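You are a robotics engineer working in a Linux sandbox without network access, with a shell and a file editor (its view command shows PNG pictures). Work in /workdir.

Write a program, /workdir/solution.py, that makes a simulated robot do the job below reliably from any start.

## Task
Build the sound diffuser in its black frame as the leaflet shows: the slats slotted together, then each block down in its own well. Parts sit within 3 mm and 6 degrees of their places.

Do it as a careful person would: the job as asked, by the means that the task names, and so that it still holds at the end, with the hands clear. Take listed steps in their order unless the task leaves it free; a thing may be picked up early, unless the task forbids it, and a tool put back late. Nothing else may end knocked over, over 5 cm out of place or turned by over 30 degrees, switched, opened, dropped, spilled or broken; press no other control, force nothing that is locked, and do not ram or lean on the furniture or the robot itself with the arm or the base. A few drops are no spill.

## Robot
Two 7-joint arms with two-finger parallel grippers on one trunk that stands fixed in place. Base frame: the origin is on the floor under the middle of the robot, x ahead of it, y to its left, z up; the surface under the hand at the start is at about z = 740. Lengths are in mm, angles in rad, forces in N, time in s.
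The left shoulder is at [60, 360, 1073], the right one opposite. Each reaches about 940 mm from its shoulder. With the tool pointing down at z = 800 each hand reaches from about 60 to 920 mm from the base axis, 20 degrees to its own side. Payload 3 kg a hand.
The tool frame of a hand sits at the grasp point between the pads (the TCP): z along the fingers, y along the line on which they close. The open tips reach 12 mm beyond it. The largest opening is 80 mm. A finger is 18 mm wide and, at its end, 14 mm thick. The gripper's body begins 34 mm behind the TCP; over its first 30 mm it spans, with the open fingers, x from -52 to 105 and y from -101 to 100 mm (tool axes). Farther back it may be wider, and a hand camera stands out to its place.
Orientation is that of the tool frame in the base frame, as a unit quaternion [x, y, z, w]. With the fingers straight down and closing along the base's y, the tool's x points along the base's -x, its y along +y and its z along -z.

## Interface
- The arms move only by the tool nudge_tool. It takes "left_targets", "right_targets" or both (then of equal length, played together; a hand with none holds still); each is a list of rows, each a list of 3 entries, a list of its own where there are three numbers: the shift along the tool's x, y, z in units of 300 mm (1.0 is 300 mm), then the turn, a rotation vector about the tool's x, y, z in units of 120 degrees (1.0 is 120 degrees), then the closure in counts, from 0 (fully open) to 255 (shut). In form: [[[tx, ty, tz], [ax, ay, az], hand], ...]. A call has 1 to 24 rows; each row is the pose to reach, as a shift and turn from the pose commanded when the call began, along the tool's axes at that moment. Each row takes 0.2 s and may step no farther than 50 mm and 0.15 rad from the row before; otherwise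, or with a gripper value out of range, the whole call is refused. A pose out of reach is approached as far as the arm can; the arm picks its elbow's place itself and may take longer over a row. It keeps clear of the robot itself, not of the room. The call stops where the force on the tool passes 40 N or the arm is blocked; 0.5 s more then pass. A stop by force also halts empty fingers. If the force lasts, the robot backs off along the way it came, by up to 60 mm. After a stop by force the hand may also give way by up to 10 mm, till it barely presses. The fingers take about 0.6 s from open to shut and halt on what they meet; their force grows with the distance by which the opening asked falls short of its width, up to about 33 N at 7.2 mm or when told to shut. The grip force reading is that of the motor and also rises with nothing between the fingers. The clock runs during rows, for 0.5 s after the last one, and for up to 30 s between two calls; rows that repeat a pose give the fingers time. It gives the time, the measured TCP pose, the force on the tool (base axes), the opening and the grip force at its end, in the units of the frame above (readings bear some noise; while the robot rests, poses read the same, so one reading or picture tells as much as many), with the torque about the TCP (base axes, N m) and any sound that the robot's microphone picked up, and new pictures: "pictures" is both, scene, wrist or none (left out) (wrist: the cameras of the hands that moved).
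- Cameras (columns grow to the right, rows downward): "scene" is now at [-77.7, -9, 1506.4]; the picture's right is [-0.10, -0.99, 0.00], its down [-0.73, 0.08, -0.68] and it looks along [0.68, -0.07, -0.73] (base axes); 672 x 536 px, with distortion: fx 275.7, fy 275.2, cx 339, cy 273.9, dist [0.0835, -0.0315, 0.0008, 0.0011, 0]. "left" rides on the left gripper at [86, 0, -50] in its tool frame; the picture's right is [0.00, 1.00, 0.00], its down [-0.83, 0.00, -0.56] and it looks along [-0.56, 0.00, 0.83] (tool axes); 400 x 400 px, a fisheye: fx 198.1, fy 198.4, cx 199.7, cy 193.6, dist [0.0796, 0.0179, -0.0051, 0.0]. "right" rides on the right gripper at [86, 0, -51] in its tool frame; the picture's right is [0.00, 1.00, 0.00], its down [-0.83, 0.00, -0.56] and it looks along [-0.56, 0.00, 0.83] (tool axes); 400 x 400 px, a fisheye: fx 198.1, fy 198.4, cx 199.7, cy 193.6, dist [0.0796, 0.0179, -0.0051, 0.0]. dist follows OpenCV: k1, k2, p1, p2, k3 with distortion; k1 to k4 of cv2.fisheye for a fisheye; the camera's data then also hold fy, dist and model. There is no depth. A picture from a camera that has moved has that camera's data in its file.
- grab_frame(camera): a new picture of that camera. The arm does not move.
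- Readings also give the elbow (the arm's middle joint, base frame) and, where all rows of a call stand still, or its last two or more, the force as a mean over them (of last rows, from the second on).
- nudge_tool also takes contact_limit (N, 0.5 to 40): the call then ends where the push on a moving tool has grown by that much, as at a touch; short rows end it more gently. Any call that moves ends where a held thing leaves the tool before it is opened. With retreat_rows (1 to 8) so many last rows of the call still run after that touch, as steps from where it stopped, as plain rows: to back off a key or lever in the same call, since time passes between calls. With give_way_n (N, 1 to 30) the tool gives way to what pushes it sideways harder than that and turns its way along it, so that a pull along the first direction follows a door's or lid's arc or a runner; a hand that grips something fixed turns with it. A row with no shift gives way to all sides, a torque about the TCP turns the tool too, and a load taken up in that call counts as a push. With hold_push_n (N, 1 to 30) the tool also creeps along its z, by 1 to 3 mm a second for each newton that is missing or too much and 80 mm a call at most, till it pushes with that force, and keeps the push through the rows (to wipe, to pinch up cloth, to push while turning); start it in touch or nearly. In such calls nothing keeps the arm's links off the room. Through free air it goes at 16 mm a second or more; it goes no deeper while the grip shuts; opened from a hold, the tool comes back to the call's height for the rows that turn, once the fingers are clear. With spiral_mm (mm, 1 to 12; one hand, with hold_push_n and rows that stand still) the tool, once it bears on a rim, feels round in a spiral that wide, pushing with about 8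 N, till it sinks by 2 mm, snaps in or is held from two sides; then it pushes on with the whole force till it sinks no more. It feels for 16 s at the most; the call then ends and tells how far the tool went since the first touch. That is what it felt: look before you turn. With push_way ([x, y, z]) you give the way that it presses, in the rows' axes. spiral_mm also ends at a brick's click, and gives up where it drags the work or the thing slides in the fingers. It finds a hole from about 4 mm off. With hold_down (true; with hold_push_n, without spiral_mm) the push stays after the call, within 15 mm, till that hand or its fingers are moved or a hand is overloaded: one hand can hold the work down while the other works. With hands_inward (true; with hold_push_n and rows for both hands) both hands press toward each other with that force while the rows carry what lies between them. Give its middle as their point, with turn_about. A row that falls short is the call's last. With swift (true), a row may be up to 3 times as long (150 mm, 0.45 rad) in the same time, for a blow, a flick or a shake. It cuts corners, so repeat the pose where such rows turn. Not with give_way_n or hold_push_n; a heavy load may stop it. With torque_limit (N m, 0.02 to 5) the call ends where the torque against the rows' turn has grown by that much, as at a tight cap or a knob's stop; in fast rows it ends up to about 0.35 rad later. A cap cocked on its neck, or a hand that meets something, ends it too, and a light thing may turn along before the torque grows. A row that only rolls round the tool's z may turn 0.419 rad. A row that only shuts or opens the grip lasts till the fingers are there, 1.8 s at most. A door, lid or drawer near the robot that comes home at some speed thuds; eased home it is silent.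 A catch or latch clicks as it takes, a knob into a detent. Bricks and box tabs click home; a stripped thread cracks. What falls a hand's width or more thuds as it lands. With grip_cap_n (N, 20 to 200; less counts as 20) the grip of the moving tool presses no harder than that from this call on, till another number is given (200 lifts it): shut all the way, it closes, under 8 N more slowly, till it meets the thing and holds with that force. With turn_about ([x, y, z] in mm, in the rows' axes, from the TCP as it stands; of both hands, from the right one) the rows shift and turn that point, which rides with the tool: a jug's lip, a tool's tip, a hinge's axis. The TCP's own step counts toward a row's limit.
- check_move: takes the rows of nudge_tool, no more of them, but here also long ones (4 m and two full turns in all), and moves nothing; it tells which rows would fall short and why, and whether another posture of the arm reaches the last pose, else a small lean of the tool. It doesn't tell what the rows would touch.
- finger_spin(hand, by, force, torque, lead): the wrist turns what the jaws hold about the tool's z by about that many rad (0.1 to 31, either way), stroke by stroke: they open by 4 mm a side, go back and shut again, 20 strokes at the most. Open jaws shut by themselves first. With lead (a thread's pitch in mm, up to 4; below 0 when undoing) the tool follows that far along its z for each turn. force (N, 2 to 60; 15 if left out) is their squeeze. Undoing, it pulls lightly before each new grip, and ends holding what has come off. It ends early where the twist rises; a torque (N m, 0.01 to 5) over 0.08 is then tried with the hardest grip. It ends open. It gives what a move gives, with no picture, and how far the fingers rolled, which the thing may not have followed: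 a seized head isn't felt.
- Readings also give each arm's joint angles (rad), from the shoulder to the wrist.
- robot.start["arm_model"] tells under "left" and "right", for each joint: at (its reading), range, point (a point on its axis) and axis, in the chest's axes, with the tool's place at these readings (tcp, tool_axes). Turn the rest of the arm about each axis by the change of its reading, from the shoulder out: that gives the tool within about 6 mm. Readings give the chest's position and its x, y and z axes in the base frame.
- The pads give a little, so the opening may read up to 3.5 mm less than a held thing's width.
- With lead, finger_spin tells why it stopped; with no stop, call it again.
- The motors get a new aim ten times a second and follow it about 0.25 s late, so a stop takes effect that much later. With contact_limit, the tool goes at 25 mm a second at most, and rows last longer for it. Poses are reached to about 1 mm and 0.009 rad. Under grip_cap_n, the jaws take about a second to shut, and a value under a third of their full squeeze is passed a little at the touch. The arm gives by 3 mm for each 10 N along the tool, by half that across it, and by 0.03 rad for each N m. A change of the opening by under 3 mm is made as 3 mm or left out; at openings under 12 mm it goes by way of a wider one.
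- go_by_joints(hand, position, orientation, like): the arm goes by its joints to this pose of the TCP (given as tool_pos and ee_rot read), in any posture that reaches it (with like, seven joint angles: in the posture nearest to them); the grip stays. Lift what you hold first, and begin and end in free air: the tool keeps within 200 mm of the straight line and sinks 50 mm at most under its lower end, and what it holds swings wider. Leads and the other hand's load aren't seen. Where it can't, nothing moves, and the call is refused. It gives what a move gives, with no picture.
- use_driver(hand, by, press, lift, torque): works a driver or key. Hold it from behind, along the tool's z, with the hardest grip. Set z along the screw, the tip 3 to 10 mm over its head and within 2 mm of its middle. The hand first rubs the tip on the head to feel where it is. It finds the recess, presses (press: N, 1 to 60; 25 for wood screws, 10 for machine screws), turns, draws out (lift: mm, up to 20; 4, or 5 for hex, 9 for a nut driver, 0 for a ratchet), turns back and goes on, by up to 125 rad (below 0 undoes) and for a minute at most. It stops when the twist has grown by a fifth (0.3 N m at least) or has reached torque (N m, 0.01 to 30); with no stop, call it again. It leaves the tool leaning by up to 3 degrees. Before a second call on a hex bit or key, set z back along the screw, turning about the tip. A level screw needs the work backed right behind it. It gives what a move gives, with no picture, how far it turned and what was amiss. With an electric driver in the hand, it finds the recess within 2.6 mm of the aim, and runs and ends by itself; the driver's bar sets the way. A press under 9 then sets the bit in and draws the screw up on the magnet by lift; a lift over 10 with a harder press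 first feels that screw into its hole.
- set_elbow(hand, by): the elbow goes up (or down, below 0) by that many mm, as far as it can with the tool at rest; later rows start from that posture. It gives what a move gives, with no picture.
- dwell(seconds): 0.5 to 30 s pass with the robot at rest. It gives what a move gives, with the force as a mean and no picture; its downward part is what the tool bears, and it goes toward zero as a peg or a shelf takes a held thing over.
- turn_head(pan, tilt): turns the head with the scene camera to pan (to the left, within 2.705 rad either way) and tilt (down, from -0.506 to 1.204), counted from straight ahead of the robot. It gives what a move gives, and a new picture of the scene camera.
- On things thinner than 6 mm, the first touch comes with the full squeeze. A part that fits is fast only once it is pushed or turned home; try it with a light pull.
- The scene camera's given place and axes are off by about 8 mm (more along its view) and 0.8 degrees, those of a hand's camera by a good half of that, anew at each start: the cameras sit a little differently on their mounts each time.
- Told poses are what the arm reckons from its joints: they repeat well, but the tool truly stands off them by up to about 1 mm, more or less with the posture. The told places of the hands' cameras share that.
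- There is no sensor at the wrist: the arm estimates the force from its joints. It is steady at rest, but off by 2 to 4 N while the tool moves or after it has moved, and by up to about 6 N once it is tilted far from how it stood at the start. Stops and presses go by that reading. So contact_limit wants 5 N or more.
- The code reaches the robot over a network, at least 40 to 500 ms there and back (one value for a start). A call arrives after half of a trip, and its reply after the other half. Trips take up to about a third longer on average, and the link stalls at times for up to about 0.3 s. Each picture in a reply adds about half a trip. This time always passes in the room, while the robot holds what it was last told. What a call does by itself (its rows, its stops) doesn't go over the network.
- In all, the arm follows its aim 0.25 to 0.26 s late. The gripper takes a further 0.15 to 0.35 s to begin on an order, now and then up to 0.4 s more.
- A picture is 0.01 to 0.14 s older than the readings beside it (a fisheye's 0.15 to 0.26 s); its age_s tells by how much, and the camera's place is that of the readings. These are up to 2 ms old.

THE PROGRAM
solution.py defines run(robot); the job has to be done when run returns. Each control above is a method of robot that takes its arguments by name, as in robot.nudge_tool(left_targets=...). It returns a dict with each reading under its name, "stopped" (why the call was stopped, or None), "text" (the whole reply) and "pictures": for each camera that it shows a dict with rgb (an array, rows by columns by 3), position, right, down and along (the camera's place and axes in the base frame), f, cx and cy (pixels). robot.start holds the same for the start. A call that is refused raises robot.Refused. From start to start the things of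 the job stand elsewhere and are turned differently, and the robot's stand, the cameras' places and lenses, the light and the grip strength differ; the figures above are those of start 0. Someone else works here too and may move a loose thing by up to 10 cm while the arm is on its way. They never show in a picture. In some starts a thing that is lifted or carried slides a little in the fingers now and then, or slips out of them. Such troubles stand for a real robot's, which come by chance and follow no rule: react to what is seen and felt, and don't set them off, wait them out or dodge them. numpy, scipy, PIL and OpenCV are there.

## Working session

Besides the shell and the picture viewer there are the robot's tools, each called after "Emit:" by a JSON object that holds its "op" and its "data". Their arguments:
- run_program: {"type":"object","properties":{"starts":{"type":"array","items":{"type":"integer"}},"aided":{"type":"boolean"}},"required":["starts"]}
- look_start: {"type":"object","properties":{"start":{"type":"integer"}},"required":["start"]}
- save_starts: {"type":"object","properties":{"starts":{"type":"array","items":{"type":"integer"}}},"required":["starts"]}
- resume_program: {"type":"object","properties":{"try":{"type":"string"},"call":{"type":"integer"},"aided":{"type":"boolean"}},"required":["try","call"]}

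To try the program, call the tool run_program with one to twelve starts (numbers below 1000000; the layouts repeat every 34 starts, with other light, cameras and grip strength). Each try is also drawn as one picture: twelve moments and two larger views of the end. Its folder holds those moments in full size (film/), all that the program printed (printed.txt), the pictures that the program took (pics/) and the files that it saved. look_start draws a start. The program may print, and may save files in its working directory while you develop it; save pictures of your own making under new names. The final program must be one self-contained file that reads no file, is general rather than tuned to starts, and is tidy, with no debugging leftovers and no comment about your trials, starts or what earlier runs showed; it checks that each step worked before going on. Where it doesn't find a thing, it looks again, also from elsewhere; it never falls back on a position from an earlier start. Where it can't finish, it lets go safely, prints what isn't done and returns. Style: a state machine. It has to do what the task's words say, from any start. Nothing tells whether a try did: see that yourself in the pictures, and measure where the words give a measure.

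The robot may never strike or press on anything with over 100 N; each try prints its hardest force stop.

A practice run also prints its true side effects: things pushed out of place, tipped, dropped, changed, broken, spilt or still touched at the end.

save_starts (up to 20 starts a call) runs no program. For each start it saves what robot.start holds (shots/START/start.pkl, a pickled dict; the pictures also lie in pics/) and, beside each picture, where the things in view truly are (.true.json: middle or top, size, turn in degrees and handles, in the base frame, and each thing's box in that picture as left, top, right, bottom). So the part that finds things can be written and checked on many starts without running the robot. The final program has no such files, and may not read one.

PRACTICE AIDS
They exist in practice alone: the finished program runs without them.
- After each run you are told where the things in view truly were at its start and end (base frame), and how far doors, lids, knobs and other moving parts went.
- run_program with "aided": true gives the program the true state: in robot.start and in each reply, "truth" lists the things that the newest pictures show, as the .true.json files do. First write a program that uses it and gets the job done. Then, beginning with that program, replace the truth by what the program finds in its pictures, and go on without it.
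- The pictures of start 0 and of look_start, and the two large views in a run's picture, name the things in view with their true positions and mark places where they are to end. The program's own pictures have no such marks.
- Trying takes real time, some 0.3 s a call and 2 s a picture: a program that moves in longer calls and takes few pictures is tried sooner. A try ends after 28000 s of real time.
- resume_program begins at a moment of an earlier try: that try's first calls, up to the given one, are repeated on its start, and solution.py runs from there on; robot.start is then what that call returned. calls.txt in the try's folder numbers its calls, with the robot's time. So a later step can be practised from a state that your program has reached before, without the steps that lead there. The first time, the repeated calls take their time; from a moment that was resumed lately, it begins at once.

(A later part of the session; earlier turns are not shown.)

```bash
cd /workdir && ls && wc -l src/* && cat tmp/build.sh && cat src/a_model.py
```

```text
pics
runs
shots
solution.py
src
start0
tmp
  282 src/a_model.py
  316 src/b_vision.py
  137 src/c_arm.py
  196 src/d_bench.py
  232 src/e_plan.py
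  287 src/f_job.py
 1450 total
cd /workdir; cat src/[a-f]_*.py > tmp/S.py
if [ "$1" = clean ]; then cp tmp/S.py solution.py; else cat tmp/S.py tmp/dev.py > solution.py; fi
python3 -c "import ast;ast.parse(open('solution.py').read())"; python3 -m pyflakes tmp/S.py 2>/dev/null; wc -l solution.py
"""Build the sound diffuser that the leaflet shows.

Every thing on the table is modelled as a few boxes. The hand cameras are calibrated on the black
frame, and the parts are located by fitting the edges of their models to the pictures. A state
machine (class Job) then brings one part after the other to its place and checks it there.
Lengths are in mm and poses are 4 x 4 matrices in the base frame, unless something else is said.
"""
import itertools
from collections import Counter
from dataclasses import dataclass, replace
from enum import Enum, auto

import cv2
import numpy as np
from scipy.spatial.transform import Rotation

# ---------------------------------------------------------------------------------------------
# Poses
# ---------------------------------------------------------------------------------------------

DEGREE = np.pi / 180


def shift(x=0.0, y=0.0, z=0.0):
    pose = np.eye(4)
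    pose[:3, 3] = x, y, z
    return pose


def turn(x=0.0, y=0.0, z=0.0):
    """The pose that turns by this rotation vector."""
    pose = np.eye(4)
    pose[:3, :3] = cv2.Rodrigues(np.array([x, y, z], float))[0]
    return pose


def step(six):
    """The pose for a shift and a rotation vector."""
    return shift(*six[:3]) @ turn(*six[3:])


def inverse(pose):
    back = np.eye(4)
    back[:3, :3] = pose[:3, :3].T
    back[:3, 3] = -pose[:3, :3].T @ pose[:3, 3]
    return back


def carry(pose, points):
    return np.asarray(points, float) @ pose[:3, :3].T + pose[:3, 3]


def rotation_vector(pose):
    return Rotation.from_matrix(pose[:3, :3]).as_rotvec()


def distance(a, b):
    return float(np.linalg.norm(a[:3, 3] - b[:3, 3]))


def angle(a, b):
    return float(np.linalg.norm(rotation_vector(inverse(a) @ b)))


def level(pose, height):
    """The pose at this height, with nothing but its yaw."""
    return shift(pose[0, 3], pose[1, 3], height) @ turn(z=np.arctan2(pose[1, 0], pose[0, 0]))


def unit(vectors):
    return vectors / (np.linalg.norm(vectors, axis=-1, keepdims=True) + 1e-12)


DOWN = turn(y=np.pi)                # the tool with its fingers straight down

# ---------------------------------------------------------------------------------------------
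# The things
# ---------------------------------------------------------------------------------------------

TABLE = 740.0
TRAY = 4.0                          # a tray's floor over the table
FLOOR, RIM = 18.0, 33.0             # the frame's floor and the top of its walls, over the table
PITCH = 45.0                        # from well to well
SLAT_HEIGHT = 28.0

# The leaflet's view from above, with the frame's yellow tab at the bottom, and its steps.
WELLS = (("green", "white", "brown", "orange", "green"),
         ("orange", "brown", None, "green", "white"),
         ("white", "orange", "white", "brown", "orange"))
STEPS = ("long slat", "short slat", "white block", "orange block", "green block", "brown block")


class Shape:
    """A union of boxes, with sample points on its outer edges and on its faces."""

    def __init__(self, colour, boxes, spacing=4.0):
        self.colour = colour
        self.boxes = np.array(boxes, float).reshape(-1, 3, 2).transpose(0, 2, 1)   # box, end, axis
        self.hull = np.array([[self.boxes[:, 0].min(0), self.boxes[:, 1].max(0)]])
        self.size = self.hull[0, 1] - self.hull[0, 0]
        self.corners = np.array(list(itertools.product(*self.hull[0].T)))
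        edges, faces = [], []
        for box in self.boxes:
            size, axes = box[1] - box[0], np.eye(3)
            for i, j, k in ((0, 1, 2), (1, 2, 0), (2, 0, 1)):
                for sj, sk in itertools.product((-1, 1), repeat=2):
                    a, b = sj * axes[j], sk * axes[k]
                    for t in self._spread(size[i], spacing):
                        point = box.mean(0) + t * axes[i] + (a + b) * size / 2
                        if not self._inside(point + 0.1 * np.array([a - b, b - a, a + b])).any():
                            edges.append((point, axes[i], a, b, -b * size, -a * size))
                for side, s, t in itertools.product((-1, 1), self._spread(size[j], 2.5 * spacing),
                                                    self._spread(size[k], 2.5 * spacing)):
                    normal = side * axes[i]
                    point = box.mean(0) + normal * size / 2 + s * axes[j] + t * axes[k]
                    if not self._inside(point[None] + 0.1 * normal)[0]:
                        faces.append((point, normal))
        # An edge sample: point, tangent, the normals of its two faces, the ways across these faces.
        self.edges = np.array(edges).transpose(1, 0, 2)
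        self.faces = np.array(faces).transpose(1, 0, 2)

    @staticmethod
    def _spread(length, spacing):
        count = max(int(length / spacing), 2)
        return ((np.arange(count) + 0.5) / count - 0.5) * max(length - 2.0, 2.0)

    def _inside(self, points):
        points = points[:, None]
        return ((points >= self.boxes[:, 0]) & (points <= self.boxes[:, 1])).all(2).any(1)


def teeth(half_length, slots):
    """The stretches of a bar that lie between its slots."""
    slot = 6.6
    cuts = [(i - (slots - 1) / 2) * PITCH + side * slot / 2 for i in range(slots) for side in (-1, 1)]
    ends = [-half_length, *cuts, half_length]
    return list(zip(ends[::2], ends[1::2]))


def slat_shape(length, slots, slots_up):
    half, upper, lower = length / 2, (0, SLAT_HEIGHT / 2), (-SLAT_HEIGHT / 2, 0)
    back, comb = (lower, upper) if slots_up else (upper, lower)
    return Shape("wood", [((-half, half), (-2.5, 2.5), back)]
                 + [(tooth, (-2.5, 2.5), comb) for tooth in teeth(half, slots)])


def block_shape(colour, height):
    return Shape(colour, [((-19, 19), (-19, 19), (-height / 2, height / 2))])


def frame_shape():
    """The origin lies under the frame's middle, and x points away from the yellow tab."""
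    wall = (FLOOR, RIM)
    boxes = [((-77.5, 77.5), (-122.5, 122.5), (0, FLOOR))]
    for side in (-1, 1):
        def span(a, b):
            return sorted((side * a, side * b))
        boxes += [(span(71, 77.5), (-122.5, 122.5), wall), ((-71, 71), span(116, 122.5), wall)]
        boxes += [(span(65, 71), tooth, wall) for tooth in teeth(116, 4)]
        boxes += [(tooth, span(110, 116), wall) for tooth in teeth(65, 2)]
    return Shape("black", boxes, spacing=5.0)


SHAPES = {"frame": frame_shape(),
          "leaflet": Shape("white", [((0, 10), (-210, 210), (0, 310))], spacing=50.0),
          "long slat": slat_shape(231, 4, slots_up=True),
          "short slat": slat_shape(141, 2, slots_up=False),
          "white block": block_shape("white", 45),
          "orange block": block_shape("orange", 65),
          "green block": block_shape("green", 85),
          "brown block": block_shape("brown", 105)}


UPRIGHT = np.eye(4)


def lying(kind):
    """The turn that lays a part on its side, with its length along x."""
    return turn(x=np.pi / 2) if kind.endswith("slat") else turn(y=np.pi / 2)


def extent(kind, rest):
    """A part's length, width and height when it is upright or lying."""
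    return np.round(np.abs(rest[:3, :3]) @ SHAPES[kind].size)


@dataclass(eq=False)
class Body:
    kind: str
    pose: np.ndarray

    @property
    def shape(self):
        return SHAPES[self.kind]

    @property
    def is_slat(self):
        return self.kind.endswith("slat")

    @property
    def corners(self):
        return carry(self.pose, self.shape.corners)

    @property
    def hull(self):
        return solids(self.pose, self.shape.hull)

    @property
    def is_upright(self):
        return abs(self.pose[2, 2]) > 0.7

    def equal_poses(self):
        """All poses that describe the part as it stands."""
        if self.is_slat:
            return [self.pose, self.pose @ turn(z=np.pi)]
        return [self.pose @ turn(x=flip) @ turn(z=k * np.pi / 2) for flip in (0, np.pi) for k in range(4)]


@dataclass(eq=False)
class Seat:
    """A place in the frame, with its pose in the frame's axes and the part that sits there."""
    kind: str
    name: str
    pose: np.ndarray
    part: Body = None


def make_seats():
    def seat(kind, name, x, y, yaw=0.0):
        return Seat(kind, f"{kind}, {name}", shift(x, y, FLOOR + SHAPES[kind].size[2] / 2) @ turn(z=yaw))

    seats = [seat("long slat", f"row {i + 1}", (0.5 - i) * PITCH, 0, np.pi / 2) for i in range(2)]
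    seats += [seat("short slat", f"column {j + 1}", 0, (1.5 - j) * PITCH) for j in range(4)]
    seats += [seat(f"{colour} block", f"row {i + 1}, column {j + 1}", (1 - i) * PITCH, (2 - j) * PITCH)
              for i, row in enumerate(WELLS) for j, colour in enumerate(row) if colour]
    return sorted(seats, key=lambda s: STEPS.index(s.kind))


def hand_boxes(opening):
    """The hand in its tool frame: first the fingers (6 boxes), then its body (3), then the rest."""
    boxes = []
    for width, (near, far), reach in ((9, (0, 14), (-9, 12)), (10, (7, 22), (-23, -9)),
                                      (11, (11, 26), (-34, -23))):
        boxes += [((-width, width), sorted((side * (opening / 2 + near), side * (opening / 2 + far))), reach)
                  for side in (-1, 1)]
    boxes += [((-19, 19), (-101, 101), (-50, -34)), ((-26, 26), (-103, 103), (-72, -50)),
              ((-33, 33), (-104, 104), (-125, -72)),
              ((-52, -26), (-22, 22), (-90, -50)),          # connector
              ((68, 105), (-15, 15), (-70, -31)),           # camera
              ((26, 80), (-8, 8), (-95, -52)),              # its bracket
              ((-58, 58), (-58, 58), (-265, -125))]         # wrist
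    return np.array(boxes, float).transpose(0, 2, 1)


def crosses(start, ends, boxes, margin=0.0):
    """Which of the lines from start to ends pass through one of the boxes?"""
    way = ends - start
    way = np.where(np.abs(way) < 1e-9, 1e-9, way)[:, None]
    a, b = (boxes[:, 0] - margin - start) / way, (boxes[:, 1] + margin - start) / way
    enter, leave = np.minimum(a, b).max(2), np.maximum(a, b).min(2)
    return ((enter < leave) & (enter < 1) & (leave > 0)).any(1)


def solids(pose, boxes):
    """Boxes at a pose, as rows of centre, three axes and half sizes."""
    rows = np.empty((len(boxes), 5, 3))
    rows[:, 0], rows[:, 1:4] = carry(pose, boxes.mean(1)), pose[:3, :3].T
    rows[:, 4] = (boxes[:, 1] - boxes[:, 0]) / 2
    return rows


def gaps(a, b):
    """For each pair of solids a lower bound of their distance, below 0 if they may overlap."""
    between = b[None, :, 0] - a[:, None, 0]
    cosines = np.abs(np.einsum("aik,bjk->abij", a[:, 1:4], b[:, 1:4]))
    along_a = (np.abs(np.einsum("aik,abk->abi", a[:, 1:4], between))
               - a[:, None, 4] - np.einsum("abij,bj->abi", cosines, b[:, 4]))
    along_b = (np.abs(np.einsum("bjk,abk->abj", b[:, 1:4], between))
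               - b[None, :, 4] - np.einsum("abij,ai->abj", cosines, a[:, 4]))
    return np.maximum(along_a.max(2), along_b.max(2))
```

```bash
cd /workdir && cat src/b_vision.py
```

```text
# ---------------------------------------------------------------------------------------------
# Pictures
# ---------------------------------------------------------------------------------------------

# Colours relative to the table top: log(red / green) and log(blue / green) with their spreads,
# and the range of the log brightness.
COLOURS = {"wood": (0.01, -0.03, 0.04, 0.06, -1.3, 0.6),
           "white": (-0.075, 0.10, 0.025, 0.04, -0.75, 0.6),
           "grey": (-0.13, 0.25, 0.035, 0.05, -0.4, 0.7),
           "black": (-0.13, 0.26, 0.04, 0.06, -2.8, -0.65),
           "orange": (0.44, -0.39, 0.09, 0.12, -1.6, 0.2),
           "green": (-0.52, -0.07, 0.14, 0.11, -2.0, -0.2),
           "brown": (0.16, 0.02, 0.06, 0.07, -2.0, -0.5),
           "yellow": (0.10, -0.85, 0.08, 0.25, -1.0, 0.3)}
# What a colour may pass for on a side face, which is lit by its surroundings.
SHADED = {"white": (("wood", 0.7),), "wood": (("brown", 0.4),)}
TABLE_RGB = np.array([170.0, 148.0, 113.0], np.float32)
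NOISE_FLOOR = 10.0


def log_colour(rgb):
    logs = np.log(np.maximum(rgb, 0) + NOISE_FLOOR)
    return np.stack([logs[..., 0] - logs[..., 1], logs[..., 2] - logs[..., 1], logs.mean(-1)], -1)


def colour_shares(rgb):
    """For each colour, the probability that a pixel has it."""
    u, v, light = np.moveaxis(log_colour(cv2.GaussianBlur(rgb, (0, 0), 0.7)) - log_colour(TABLE_RGB), -1, 0)
    odds = {}
    for name, (u0, v0, du, dv, darkest, brightest) in COLOURS.items():
        beyond = (light - np.clip(light, darkest, brightest)) / 0.08
        odds[name] = (1 + (((u - u0) / du) ** 2 + ((v - v0) / dv) ** 2 + beyond ** 2) / 8) ** -5
    total = sum(odds.values()) + 1e-4
    return {name: (value / total).astype(np.float32) for name, value in odds.items()}


def sample(image, pixels):
    """The image's values at pixels (... x 2), and 0 beyond its border."""
    flat = pixels.reshape(-1, 2).astype(np.float32)
    padded = np.resize(flat, (len(flat) // 1024 + 1, 1024, 2))
    values = cv2.remap(image, padded, None, cv2.INTER_LINEAR).reshape(-1, *image.shape[2:])
    return values[:len(flat)].reshape(pixels.shape[:-1] + image.shape[2:])


class Camera:
    """A hand's camera. Its mount leads from its told pose to its true one."""

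    def __init__(self):
        self.mount, self.table_colours = np.eye(4), []

    def balanced(self, rgb, clear):
        """The picture, scaled so that the table top has its standard colour."""
        pixels = cv2.blur(rgb, (3, 3))[::3, ::3][clear[::3, ::3] > 0]
        tints, lit = log_colour(pixels)[:, :2], pixels.mean(1) > 60
        table = np.median(self.table_colours, 0) if self.table_colours else TABLE_RGB
        for spread in (0.05, 0.04) if self.table_colours else (0.12, 0.09, 0.07, 0.05, 0.04, 0.04):
            weights = lit * np.exp(-0.5 * (((tints - log_colour(table)[:2]) / [0.6 * spread, spread]) ** 2).sum(1))
            table = (weights @ pixels + table) / (weights.sum() + 1)
        self.table_colours.append(table * TABLE_RGB.mean() / table.mean())
        gain = TABLE_RGB / np.median(self.table_colours, 0) * TABLE_RGB.mean() / table.mean()
        return rgb * gain.astype(np.float32)


class View:
    """A fisheye picture of a hand's camera, taken with the tool at rest."""

    def __init__(self, picture, camera, tool, opening):
        self.camera, self.tool = camera, tool
        self.told = shift(*picture["position"])
        self.told[:3, :3] = Rotation.from_matrix(
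            np.array([picture["right"], picture["down"], picture["along"]]).T).as_matrix()
        self.focal = np.array([picture["f"], picture["fy"]])
        self.centre = np.array([picture["cx"], picture["cy"]])
        self.lens = np.array(picture["dist"], float)
        self.clear = self._clear_pixels(picture["rgb"], opening)
        self.rgb = camera.balanced(picture["rgb"].astype(np.float32), self.clear)
        self.shares = colour_shares(self.rgb)

    @property
    def pose(self):
        return self.told @ self.camera.mount

    def project(self, points):
        local = carry(inverse(self.pose), points)
        radius = np.hypot(local[..., 0], local[..., 1]) + 1e-9
        theta = np.minimum(np.arctan2(radius, local[..., 2]), 1.5)
        bent = theta * (1 + theta ** 2 * np.polyval(self.lens[::-1], theta ** 2))
        return local[..., :2] * (bent / radius)[..., None] * self.focal + self.centre

    def _clear_pixels(self, rgb, opening):
        """1 where the picture shows neither the hand itself nor the rim of the lens."""
        height, width = rgb.shape[:2]
        grid = np.stack(np.meshgrid(np.arange(1.5, width, 4), np.arange(1.5, height, 4)), -1)
        bent = (grid - self.centre) / self.focal
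        thetas = np.linspace(0, 1.5, 100)
        theta = np.interp(np.linalg.norm(bent, axis=-1),
                          thetas * (1 + thetas ** 2 * np.polyval(self.lens[::-1], thetas ** 2)), thetas)
        rays = np.dstack([unit(bent) * np.sin(theta)[..., None], np.cos(theta)]).reshape(-1, 3)
        in_tool = inverse(self.tool) @ self.pose
        covered = crosses(in_tool[:3, 3], carry(in_tool, 300 * rays), hand_boxes(opening)[:9], margin=1.0)
        clear = cv2.resize((~covered).reshape(grid.shape[:2]).astype(np.uint8), (width, height),
                           interpolation=cv2.INTER_NEAREST)
        columns, rows = np.meshgrid(np.arange(width), np.arange(height))
        clear &= np.hypot(columns - self.centre[0], rows - self.centre[1]) < 0.59 * width
        return cv2.erode(clear, np.ones((5, 5), np.uint8), borderValue=0).astype(np.float32)

    def sees(self, body, points, others):
        """Which of these points of the body are in plain sight?"""
        seen = sample(self.clear, self.project(points)) > 0.5
        for other in [body] + [o for o in others if o is not body]:
            if seen.any():
                back = inverse(other.pose)
                boxes = other.shape.boxes if other is body or other.kind == "frame" else other.shape.hull
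                margin = -0.1 if other is body else -0.6 if other.kind == "frame" or other.is_slat else 1.0
                seen[seen] = ~crosses(carry(back, self.pose[:3, 3]), carry(back, points[seen]), boxes, margin)
        return seen


# ---------------------------------------------------------------------------------------------
# Fitting models to pictures
# ---------------------------------------------------------------------------------------------

class Matches:
    """The edge samples of a body that a view shows, each with the picture's best edge near it."""

    def __init__(self, view, body, others, reach):
        self.view, self.body = view, body
        point = carry(body.pose, body.shape.edges[0])
        tangent, first, second, over_first, over_second = body.shape.edges[1:] @ body.pose[:3, :3].T
        to_eye = view.pose[:3, 3] - point
        faces_eye = np.array([(to_eye * first).sum(1) > 0, (to_eye * second).sum(1) > 0])
        pixel = view.project(point)
        along = view.project(point + 0.5 * tangent) - pixel
        across = unit(along)[:, ::-1] * [1, -1]
        across *= np.sign(((view.project(point + first + second) - pixel) * across).sum(1))[:, None]
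        face_widths = [np.abs(((view.project(point + over) - pixel) * across).sum(1))
                       for over in (over_first, over_second)]
        crease = faces_eye.all(0)
        keep = faces_eye.any(0) & ~(crease & (np.minimum(*face_widths) < 3.0))
        keep &= np.abs((unit(to_eye) * tangent).sum(1)) < 0.97
        keep[keep] = view.sees(body, point[keep], others)

        self.points, self.across, self.crease = body.shape.edges[0][keep], across[keep], crease[keep]
        self.scale = view.focal[0] / np.linalg.norm(to_eye[keep], axis=1)            # pixels per mm
        self.offsets, self.strengths = self._search(pixel[keep], unit(along[keep]), reach)
        self.targets = pixel[keep] + self.across * self.offsets[:, None]
        self.weights = np.clip(self.strengths / 0.45, 0, 1) ** 2 * np.clip(self.scale, 0.4, 1.5)

    def _search(self, pixel, along, reach):
        """Offset and strength of the best edge across each sample. It has the body's colour inside."""
        offsets = np.arange(-reach - 2.5, reach + 2.6, 0.5)
        line = pixel[:, None] + self.across[:, None] * offsets[None, :, None]
        band = line[None] + along[None, :, None] * np.arange(-1.0, 1.1)[:, None, None, None]
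        rgb = sample(self.view.rgb, band).mean(0)
        colour = self.body.shape.colour
        own = sum(weight * sample(self.view.shares[name], band).mean(0)
                  for name, weight in ((colour, 1), *SHADED.get(colour, ())))
        clear = sample(self.view.clear, line)[:, 4:-4]
        rise = np.linalg.norm(rgb[:, 6:-2] - rgb[:, 2:-6], axis=2)
        contrast = rise / (np.linalg.norm(rgb[:, 4:-4], axis=2) + 40)
        inside, outside = own[:, :-8], own[:, 8:]
        fitting = np.where(self.crease[:, None], np.minimum(inside, outside),
                           inside * (1 + 0.6 * np.maximum(inside - outside, 0)))
        strength = (np.sqrt(contrast) * (0.15 + fitting) * clear)[:, 1:-1]
        before, at, after = rise[:, :-2], rise[:, 1:-1], rise[:, 2:]
        strength *= (at >= before) & (at > after)
        offsets = offsets[5:-5]
        best = np.arange(len(pixel)), (strength * np.exp(-(offsets / reach) ** 2)).argmax(1)
        refined = (before - after)[best] / np.minimum(2 * (before - 2 * at + after)[best], -1e-6)
        return offsets[best[1]] + 0.5 * np.clip(refined, -0.5, 0.5), strength[best]

    def errors(self):
        pixel = self.view.project(carry(self.body.pose, self.points))
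        return ((pixel - self.targets) * self.across).sum(1)

    def agreeing(self):
        """Which samples have a real edge where the model says?"""
        return (self.strengths > 0.2) & (np.abs(self.errors()) < np.maximum(1.0, 0.6 * self.scale))


def fit(views, bodies, others, place, spreads, reaches):
    """Move things by place(x) until the bodies' edges lie on those of the views.

    spreads are the standard deviations of x beforehand, and reaches the distances in pixels within
    which edges are sought, round by round. Gives the last matches and the spreads that are left.
    """
    spreads = np.asarray(spreads, float)
    x, known = np.zeros(len(spreads)), np.eye(len(spreads))           # in units of the spreads
    for reach in reaches:
        place(x * spreads)
        matches = [Matches(view, body, others, reach) for view in views for body in bodies]
        weights = np.concatenate([m.weights for m in matches])

        def errors(at):
            place(at * spreads)
            return np.concatenate([m.errors() for m in matches])

        error = errors(x)
        slopes = np.array([(errors(x + 0.01 * e) - error) / 0.01 for e in np.eye(len(x))]).T
        change = np.zeros(len(x))
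        for tolerance in np.geomspace(reach, max(reach / 5, 0.5), 6):
            trust = weights / (1 + ((error + slopes @ change) / tolerance) ** 2) ** 2
            known = slopes.T @ (slopes * trust[:, None]) + np.eye(len(x))
            change = -np.linalg.solve(known, slopes.T @ (trust * error) + x)
        x += change
    place(x * spreads)
    return matches, spreads * np.sqrt(np.diag(np.linalg.inv(known)))


def support(matches):
    """The share of the edge samples that the pictures bear out."""
    return sum(m.agreeing().sum() for m in matches) / (sum(len(m.points) for m in matches) + 8)


def adjust(views, bodies, others, spreads, reaches, axes=None):
    """Fit bodies that move as one, along and about the given axes. Gives the support."""
    axes = shift(*bodies[0].pose[:3, 3]) if axes is None else axes
    in_axes = [inverse(axes) @ body.pose for body in bodies]

    def place(x):
        moved = axes @ step(x)
        for body, pose in zip(bodies, in_axes):
            body.pose = moved @ pose

    return support(fit(views, bodies, others, place, spreads, reaches)[0])


def coverage(views, body, others):
    """The share of the body's visible faces that shows its colour, and the share that is visible."""
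    point, normal = carry(body.pose, body.shape.faces[0]), body.shape.faces[1] @ body.pose[:3, :3].T
    coloured = seen = facing = 1e-9
    for view in views:
        weights = np.maximum((unit(view.pose[:3, 3] - point) * normal).sum(1) - 0.15, 0)
        if body.shape.colour in SHADED:
            weights *= np.maximum(normal[:, 2], 0.05)
        facing += weights.sum()
        weights *= view.sees(body, point, others)
        seen += weights.sum()
        coloured += weights @ sample(view.shares[body.shape.colour], view.project(point))
    return coloured / seen, seen / facing


# ---------------------------------------------------------------------------------------------
# Finding things anywhere
# ---------------------------------------------------------------------------------------------

class Plan:
    """What the views show on a level plane, as square maps with x down the rows and y across."""
    CELL = 1.6

    def __init__(self, views, middle, radius, height):
        self.views, self.middle = views, np.asarray(middle, float)
        self.half = int(radius / self.CELL)
        ticks = np.arange(-self.half, self.half + 1) * self.CELL
        x, y = np.meshgrid(self.middle[0] + ticks, self.middle[1] + ticks, indexing="ij")
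        points = np.stack([x, y, np.full_like(x, height)], -1)
        self.pixels = [view.project(points) for view in views]
        self.weights = []
        for view, pixels in zip(views, self.pixels):
            steepness = np.maximum(unit(view.pose[:3, 3] - points)[..., 2], 0)
            self.weights.append(sample(view.clear, pixels) * steepness.astype(np.float32) ** 4)
        self.total = sum(self.weights) + 0.005

    def _mean(self, maps):
        return sum(m * w for m, w in zip(maps, self.weights)) / self.total

    def share(self, colour):
        return self._mean(sample(v.shares[colour], p) for v, p in zip(self.views, self.pixels))

    def edges(self):
        """The edges' strength (0 to 1) times cosine and sine of twice their normal's angle."""
        cosines, sines = [], []
        for view, pixels in zip(self.views, self.pixels):
            image = cv2.GaussianBlur(log_colour(sample(view.rgb, pixels)), (0, 0), 0.7)
            dx, dy = np.gradient(image, self.CELL, axis=(0, 1))
            strength = (dx * dx + dy * dy).sum(2) + 0.02 ** 2
            cosines.append((dx * dx - dy * dy).sum(2) / strength)
            sines.append((2 * dx * dy).sum(2) / strength)
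        return self._mean(cosines), self._mean(sines)

    def rectangles(self, colour, length, width, count):
        """The best rectangles of this size and colour, as score, x, y and yaw."""
        own, (cosine, sine) = self.share(colour), self.edges()
        rows, columns = max(round(length / self.CELL), 1), max(round(width / self.CELL), 1)
        period = np.pi / 2 if length == width else np.pi
        found = []
        for yaw in np.linspace(0, period, int(period * length / 5), endpoint=False):
            matrix = cv2.getRotationMatrix2D((self.half, self.half), np.degrees(yaw), 1)

            def turned(image):
                return cv2.warpAffine(image.astype(np.float32), matrix, image.shape,
                                      flags=cv2.INTER_LINEAR | cv2.WARP_INVERSE_MAP)

            def weaker(image, dx, dy):
                return np.minimum(*[cv2.warpAffine(image, np.float32([[1, 0, s * dy], [0, 1, s * dx]]), image.shape)
                                    for s in (-0.5 / self.CELL, 0.5 / self.CELL)])

            edge = turned(cosine * np.cos(2 * yaw) + sine * np.sin(2 * yaw))
            ends = weaker(cv2.blur(edge, (columns | 1, 1)), length, 0)
            sides = weaker(cv2.blur(-edge, (1, rows | 1)), 0, width)
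            end_share = max(width / (length + width), 0.15)
            score = (np.maximum(end_share * ends + (1 - end_share) * sides, 0)
                     * cv2.blur(turned(own), (max(columns - 2, 1) | 1, (rows - 2) | 1)))
            for row, column in np.argwhere((score == cv2.dilate(score, np.ones((7, 7)))) & (score > 0.12)):
                offset = turn(z=yaw)[:2, :2] @ [row - self.half, column - self.half] * self.CELL
                found.append((float(score[row, column]), *(self.middle + offset), yaw))
        best = []
        for one in sorted(found, reverse=True):
            spots = [turn(z=-yaw)[:2, :2] @ [one[1] - x, one[2] - y] for _, x, y, yaw in best]
            if all(abs(a) > 0.4 * length or abs(b) > max(0.4 * width, 6) for a, b in spots):
                best.append(one)
                if len(best) == count:
                    break
        return best
```

```bash
cd /workdir && cat src/c_arm.py src/d_bench.py
```

```text
# ---------------------------------------------------------------------------------------------
# The arms
# ---------------------------------------------------------------------------------------------

class Dropped(Exception):
    """The held part has left the fingers."""


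class Blocked(Exception):
    """The arm has not got where it was sent."""


class Arm:
    """One arm with its hand and camera. aim is the tool's commanded pose, and pose its measured one."""
    REACH, HAND, WRIST_OFFSET = 719.0, 207.0, 88.0      # shoulder to wrist, and from there to the TCP
    YAW_RANGE = 145 * DEGREE
    ROWS = 22

    def __init__(self, robot, name):
        self.robot, self.name, self.camera = robot, name, Camera()
        self.side = 1 if name == "left" else -1
        self.shoulder = np.add(robot.start["chest position"], robot.start["arm_model"][name]["point"][0])
        self.home = shift(400, 440 * self.side, 1020) @ DOWN
        self._read(robot.start)
        self.aim, self.opening = self.pose, 80.0
        self.posture = robot.start[f"{name}_joint angles"]

    def _read(self, reply):
        self.reply = reply
        self.pose = shift(*reply[f"{self.name}_tool_pos"])
        self.pose[:3, :3] = Rotation.from_quat(reply[f"{self.name}_ee_rot"]).as_matrix()
        self.width = reply[f"{self.name}_gripper_width"]

    def _easiest_yaw(self, pose):
        x, y = (pose[:3, 3] - self.HAND * pose[:3, 2] - self.shoulder)[:2]
        return np.arctan2(y, x) - self.side * np.pi / 4

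    def _split(self, pose):
        """Position, yaw (as the wrist has to wind to it) and lean of a tool pose."""
        upright = pose @ DOWN
        yaw = np.arctan2(upright[1, 0] - upright[0, 1], upright[0, 0] + upright[1, 1])
        yaw += 2 * np.pi * np.round((self._easiest_yaw(pose) - yaw) / (2 * np.pi))
        return np.array([*pose[:3, 3], yaw, *rotation_vector(turn(z=-yaw) @ upright)[:2]])

    def spare_reach(self, pose):
        """By how many mm the arm could stretch farther; below 0 for a pose that it cannot take."""
        way = pose[:3, 3] - self.HAND * pose[:3, 2] - self.shoulder
        along = way @ pose[:3, 2]
        spare = self.REACH - np.hypot(along, np.linalg.norm(way - along * pose[:3, 2]) - self.WRIST_OFFSET)
        winding = abs(self._split(pose)[3] - self._easiest_yaw(pose))
        return min(spare, 2 * (self.YAW_RANGE - winding) / DEGREE + 12, np.hypot(*way[:2]) - 200)

    def winding(self, start, end):
        """How far the wrist has to turn from start to end."""
        return abs(self._split(end)[3] - self._split(start)[3])

    def between(self, start, end, row=45.0, row_turn=0.13):
        """The poses that lead from start to end, the end included."""
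        a, b = self._split(start), self._split(end)
        count = int(max(distance(start, end) / row, (abs(b[3] - a[3]) + np.hypot(*(b - a)[4:])) / row_turn)) + 1
        return [shift(*v[:3]) @ turn(z=v[3]) @ turn(*v[4:]) @ DOWN for v in np.linspace(a, b, count + 1)[1:]]

    def _rows(self, poses):
        rows, rotation = [], np.zeros(3)
        for pose in poses:
            way = inverse(self.aim) @ pose
            short = rotation_vector(way)
            rotation = min((short, short - 2 * np.pi * unit(short)), key=lambda r: np.linalg.norm(r - rotation))
            rows.append([(way[:3, 3] / 300).tolist(), (rotation / (120 * DEGREE)).tolist(),
                         round(255 * (1 - float(self.opening) / 80))])
        return {f"{self.name}_targets": rows}

    def can_pass(self, waypoints):
        """Does the robot itself find these poses in reach, one after the other?"""
        poses = [pose for start, end in zip((self.aim, *waypoints), waypoints)
                 for pose in self.between(start, end, row=400, row_turn=1.0)]
        try:
            return "fall short" not in self.robot.check_move(**self._rows(poses[-24:]))["text"]
        except self.robot.Refused:
            return False

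    def follow(self, poses, touch=None, picture=False):
        """Move through these rows. Tells whether a push of touch newtons has ended the move."""
        for first in range(0, len(poses), self.ROWS):
            batch, options = poses[first:first + self.ROWS], {"contact_limit": touch} if touch else {}
            if picture and first + self.ROWS >= len(poses):
                options["pictures"] = "wrist"
            self._read(self.robot.nudge_tool(**self._rows(batch), **options))
            stopped = self.reply["stopped"]
            if stopped and "as much as was asked" in stopped:
                line = [pose for start, end in zip((self.aim, *batch), batch)
                        for pose in self.between(start, end, row=0.3, row_turn=0.003)]
                self.aim = min(line, key=lambda pose: distance(pose, self.pose) + 100 * angle(pose, self.pose))
                return True
            if stopped or distance(self.pose, batch[-1]) > (9 if touch else 4) or angle(self.pose, batch[-1]) > 0.05:
                self.aim = self.pose
                if stopped and "left the tool" in stopped:
                    raise Dropped("the part has slipped from the fingers")
                raise Blocked(f"the {self.name} arm was held up: {stopped or 'it fell short'}")
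            self.aim = batch[-1]
            if not touch and distance(batch[0], batch[-1]) > 20:
                # Rows are relative, so the reckoned aim is drawn toward the readings in free air.
                error = inverse(self.aim) @ self.pose
                self.aim = self.aim @ step(0.25 * np.append(error[:3, 3], rotation_vector(error)))
        return False

    def move(self, *waypoints, row=45.0, touch=None, picture=False):
        """Move straight from waypoint to waypoint, and come to rest before a picture."""
        poses = []
        for start, end in zip((self.aim, *waypoints), waypoints):
            poses += poses[-1:] + self.between(start, end, row)
        return self.follow(poses + poses[-1:] * 3 * picture, touch, picture)

    @property
    def elbow_drift(self):
        """How far the elbow has swung out of the upright plane through shoulder and wrist."""
        x, y = unit((self.pose[:3, 3] - self.HAND * self.pose[:3, 2] - self.shoulder)[:2])
        return abs((self.reply[f"{self.name}_elbow"] - self.shoulder) @ [-y, x, 0])

    def go_home(self):
        """Park beside the work, with the elbow up again."""
        self.move(self.home)
        if self.elbow_drift > 60:
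            self._read(self.robot.go_by_joints(hand=self.name, position=self.home[:3, 3].tolist(),
                                               orientation=[0.0, 1.0, 0.0, 0.0], like=self.posture))
            self.aim = self.pose

    def set_opening(self, opening):
        self.opening = opening
        self.follow([self.aim] * 2)

    def view(self):
        """What the camera shows now."""
        pictures = self.reply.get("pictures") or self.robot.grab_frame(camera=self.name)["pictures"]
        return View(pictures[self.name], self.camera, self.pose, self.width)


# ---------------------------------------------------------------------------------------------
# What is known of the table
# ---------------------------------------------------------------------------------------------

class Bench:
    """The frame with its seats, the leaflet behind it, and the parts that are still loose."""
    FRAME_SEEN, PART_SEEN = 0.45, 0.4       # the least marks at which a fit counts

    def __init__(self):
        self.frame = self.leaflet = None
        self.seats, self.loose, self.views = make_seats(), [], []

    @property
    def seated(self):
        return [seat.part for seat in self.seats if seat.part]

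    @property
    def bodies(self):
        return [body for body in (self.frame, self.leaflet) if body] + self.seated + self.loose

    @property
    def open_seats(self):
        return [seat for seat in self.seats if not seat.part]

    @property
    def missing(self):
        return Counter(seat.kind for seat in self.open_seats) - Counter(part.kind for part in self.loose)

    def ceiling(self, held=None):
        """The height above which nothing is in the way."""
        tops = [part.corners[:, 2].max() for part in self.seated + self.loose if part is not held]
        return max([TABLE + TRAY + SHAPES["brown block"].size[2]] + tops) + 20

    def set_frame(self, pose):
        self.frame = self.frame or Body("frame", pose)
        self.frame.pose = pose
        for seat in self.seats:
            if seat.part:
                seat.part.pose = pose @ seat.pose

    def track_frame(self, views, play=3.0, reaches=(5, 3, 2)):
        """Fit the frame with all that sits in it, then with the slats alone. Gives the support."""
        def spreads(mm):
            return [mm, mm, mm / 4, 0.002, 0.002, mm / 300]

        before = level(self.frame.pose, TABLE)
        self.set_frame(before)
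        found = adjust(views, [self.frame] + self.seated, self.bodies, spreads(play), reaches)
        if found > self.FRAME_SEEN:
            slats = [part for part in self.seated if part.is_slat]
            adjust(views, [self.frame] + slats, self.bodies, spreads(1.0), (2, 2))
        self.set_frame(self.frame.pose if found > self.FRAME_SEEN else before)
        return found

    def find_frame(self, views):
        """Seek the frame anywhere in the views. Its yellow tab tells the way round."""
        best, best_pose = self.FRAME_SEEN, None
        plan = Plan(views, views[0].tool[:2, 3], 400, TABLE + RIM)
        for _, x, y, yaw in plan.rectangles("black", *SHAPES["frame"].size[1::-1], count=4):
            ways = [shift(x, y, TABLE) @ turn(z=yaw + side * np.pi / 2) for side in (-1, 1)]
            tab = [(across, along, RIM) for across in (-78, -74, -70) for along in (-15, 0, 15)]
            self.set_frame(max(ways, key=lambda way: 0.02 * way[0, 0] + np.mean(
                [sample(view.shares["yellow"], view.project(carry(way, tab))) for view in views])))
            found = self.track_frame(views, play=20.0, reaches=(8, 5, 3, 2))
            if found > best:
                best, best_pose = found, self.frame.pose
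        if best_pose is not None:
            self.set_frame(level(best_pose, TABLE))
        return best_pose is not None

    def calibrate(self, views):
        """Find how the views' camera sits on its mount, from what it shows of the frame."""
        camera, pose = views[0].camera, level(self.frame.pose, TABLE)

        def place(x):
            camera.mount = step(x[:6])
            self.set_frame(pose @ step([*x[6:8], 0, 0, 0, x[8]]))

        spreads = [5, 5, 5, 0.01, 0.01, 0.01, 15, 15, 0.03]
        return support(fit(views, [self.frame], self.bodies, place, spreads, (12, 8, 5, 3, 2, 2))[0]) > 0.55

    def find_leaflet(self, views):
        """The leaflet leans back behind the frame. Its foot is where the table turns white."""
        x, y = np.meshgrid(np.arange(110.0, 420, 3), np.arange(-330.0, 331, 6), indexing="ij")
        points = carry(self.frame.pose, np.stack([x, y, np.zeros_like(x)], -1))
        white = np.mean([sample(view.shares["white"], view.project(points)) for view in views], 0) > 0.4
        rows = np.flatnonzero(white.sum(1) > 25)
        if len(rows):
            middle = y[0, white[rows[0]:rows[0] + 6].any(0)]
            foot = shift(x[rows[0], 0], (middle.min() + middle.max()) / 2)
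            self.leaflet = Body("leaflet", self.frame.pose @ foot @ turn(y=28 * DEGREE))

    # -- parts --

    def examine(self, views, part, spreads, reaches=(5, 3, 2)):
        """Fit a part to the views that show it best. Gives a mark of how well they bear it out."""
        def nearness(view):
            way = part.pose[:3, 3] - view.pose[:3, 3]
            return sample(view.clear, view.project(part.corners)).mean() / np.linalg.norm(way)

        views = sorted(views, key=nearness)[-3:]
        edges = adjust(views, [part], self.bodies, spreads, reaches)
        return edges * min(coverage(views, part, self.bodies)[0] / 0.6, 1)

    def has_gone(self, views, part):
        """Do the views plainly show something else where the part was?"""
        coloured, seen = coverage(views, part, self.bodies)
        return seen > 0.3 and coloured < 0.25

    def seat_error(self, seat, part):
        """How far the part's farthest corner is from its place."""
        corners = carry(self.frame.pose @ seat.pose, part.shape.corners)
        return min(np.linalg.norm(carry(pose, part.shape.corners) - corners, axis=1).max()
                   for pose in part.equal_poses())

    def find_grip(self, views, part, grip):
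        """How the held part lies in the fingers: it may have slid down or swung between them."""
        tool, best = views[0].tool, (0.35, grip)
        for slide, swing in ((0, 0), (6, 0), (0, 0.15), (0, -0.15), (6, 0.3), (6, -0.3)):
            part.pose = shift(z=-slide) @ tool @ turn(y=swing) @ inverse(grip)
            found = adjust(views, [part], self.bodies, [3, 1, 3, 0.005, 0.04, 0.005], (10, 6, 3, 2, 2), tool)
            if found > best[0]:
                best = found + 0.03, inverse(part.pose) @ tool
            if found > 0.65:
                break
        part.pose = tool @ inverse(best[1])
        return best[1]

    def confirm(self, views, seat):
        """Does the seat's part sit right? If not, it counts as loose again."""
        part = seat.part
        mark = self.examine(views, part, [1, 1, 3, 0.02, 0.02, 0.02])
        if mark > 0.3 and self.seat_error(seat, part) < 3:
            self.occupy(seat, part)
            return True
        seat.part = None
        return False

    def occupy(self, seat, part):
        seat.part, part.pose = part, self.frame.pose @ seat.pose
        self.loose = [other for other in self.loose if other is not part]

    def _guesses(self, views, kind, anyhow):
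        """Where parts of this kind may be: upright on the table, or anyhow and on anything."""
        middle, guesses = self.frame.pose[:2, 3], []
        places = [(middle + (-20, side * 300), 400, TABLE + TRAY / 2) for side in (-1, 1)]
        if anyhow:
            places += [(middle + (0, side * 300), 250, TABLE + RIM) for side in (-1, 1)]
            places += [(middle, 220, TABLE + height) for height in (FLOOR, RIM + 7, 65, 95)]
        for (centre, radius, floor), rest in itertools.product(places, [UPRIGHT] + [lying(kind)] * anyhow):
            length, width, height = extent(kind, rest)
            plan = Plan(views, centre, radius, floor + height)
            for _, x, y, yaw in plan.rectangles(SHAPES[kind].colour, length, width, self.missing[kind] + 2):
                pose = shift(x, y, floor + height / 2) @ turn(z=yaw) @ rest
                guesses.append(Body(kind, pose))
                if kind.endswith("slat") and rest is not UPRIGHT:
                    guesses.append(Body(kind, pose @ turn(x=np.pi)))        # slots to the other side
        if anyhow:
            guesses += [Body(kind, self.frame.pose @ seat.pose) for seat in self.open_seats if seat.kind == kind]
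        return guesses

    def _is_free(self, part):
        others = [other.hull for other in self.seated + self.loose if other is not part]
        return not others or gaps(part.hull, np.concatenate(others)).min() > -3

    def find_parts(self, views, anyhow):
        """Seek the missing parts: tall ones first, since they hide others, and the surest first."""
        kinds = sorted(self.missing, key=lambda kind: (-SHAPES[kind].size[2], -SHAPES[kind].size[0]))
        guesses = {kind: self._guesses(views, kind, anyhow) for kind in kinds}
        spreads = [6, 6, 6, 0.15, 0.15, 0.1] if anyhow else [5, 5, 2.5, 0.002, 0.002, 0.1]
        for needed, kind in itertools.product((0.7, 0.6, 0.5 if anyhow else 0.58), kinds):
            marks = {part: self.examine(views, part, spreads) for part in guesses[kind]
                     if self.missing[kind] and part not in self.loose and self._is_free(part)}
            for part in sorted(marks, key=marks.get, reverse=True):
                if self.missing[kind] and marks[part] > needed and self._is_free(part):
                    self.loose.append(part)
                    self.examine(views, part, spreads, (3, 2))

    def free_spots(self, part, rest):
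        """Poses on the bare table, in front of the frame, with room for the part and a hand."""
        length, _, height = extent(part.kind, rest)
        plan = Plan(self.views, self.frame.pose[:2, 3] - (200, 0), 620, TABLE)
        bare = cv2.blur(plan.share("wood"), (int(90 / plan.CELL), int((length + 60) / plan.CELL)))
        others = np.concatenate([body.hull for body in self.bodies if body is not part])
        spots = []
        for row, column in itertools.product(range(0, len(bare), 25), repeat=2):
            x, y = plan.middle + (np.array([row, column]) - plan.half) * plan.CELL
            if bare[row, column] > 0.85 and 370 < x < self.frame.pose[0, 3] + 100:
                pose = shift(x, y, TABLE + height / 2) @ rest
                room = gaps(solids(pose, part.shape.hull), others).min()
                if room > 40:
                    spots.append((min(room, 130) - 0.1 * distance(pose, part.pose)
                                  - 0.1 * distance(pose, self.frame.pose), pose))
        return [pose for _, pose in sorted(spots, key=lambda spot: -spot[0])]
```

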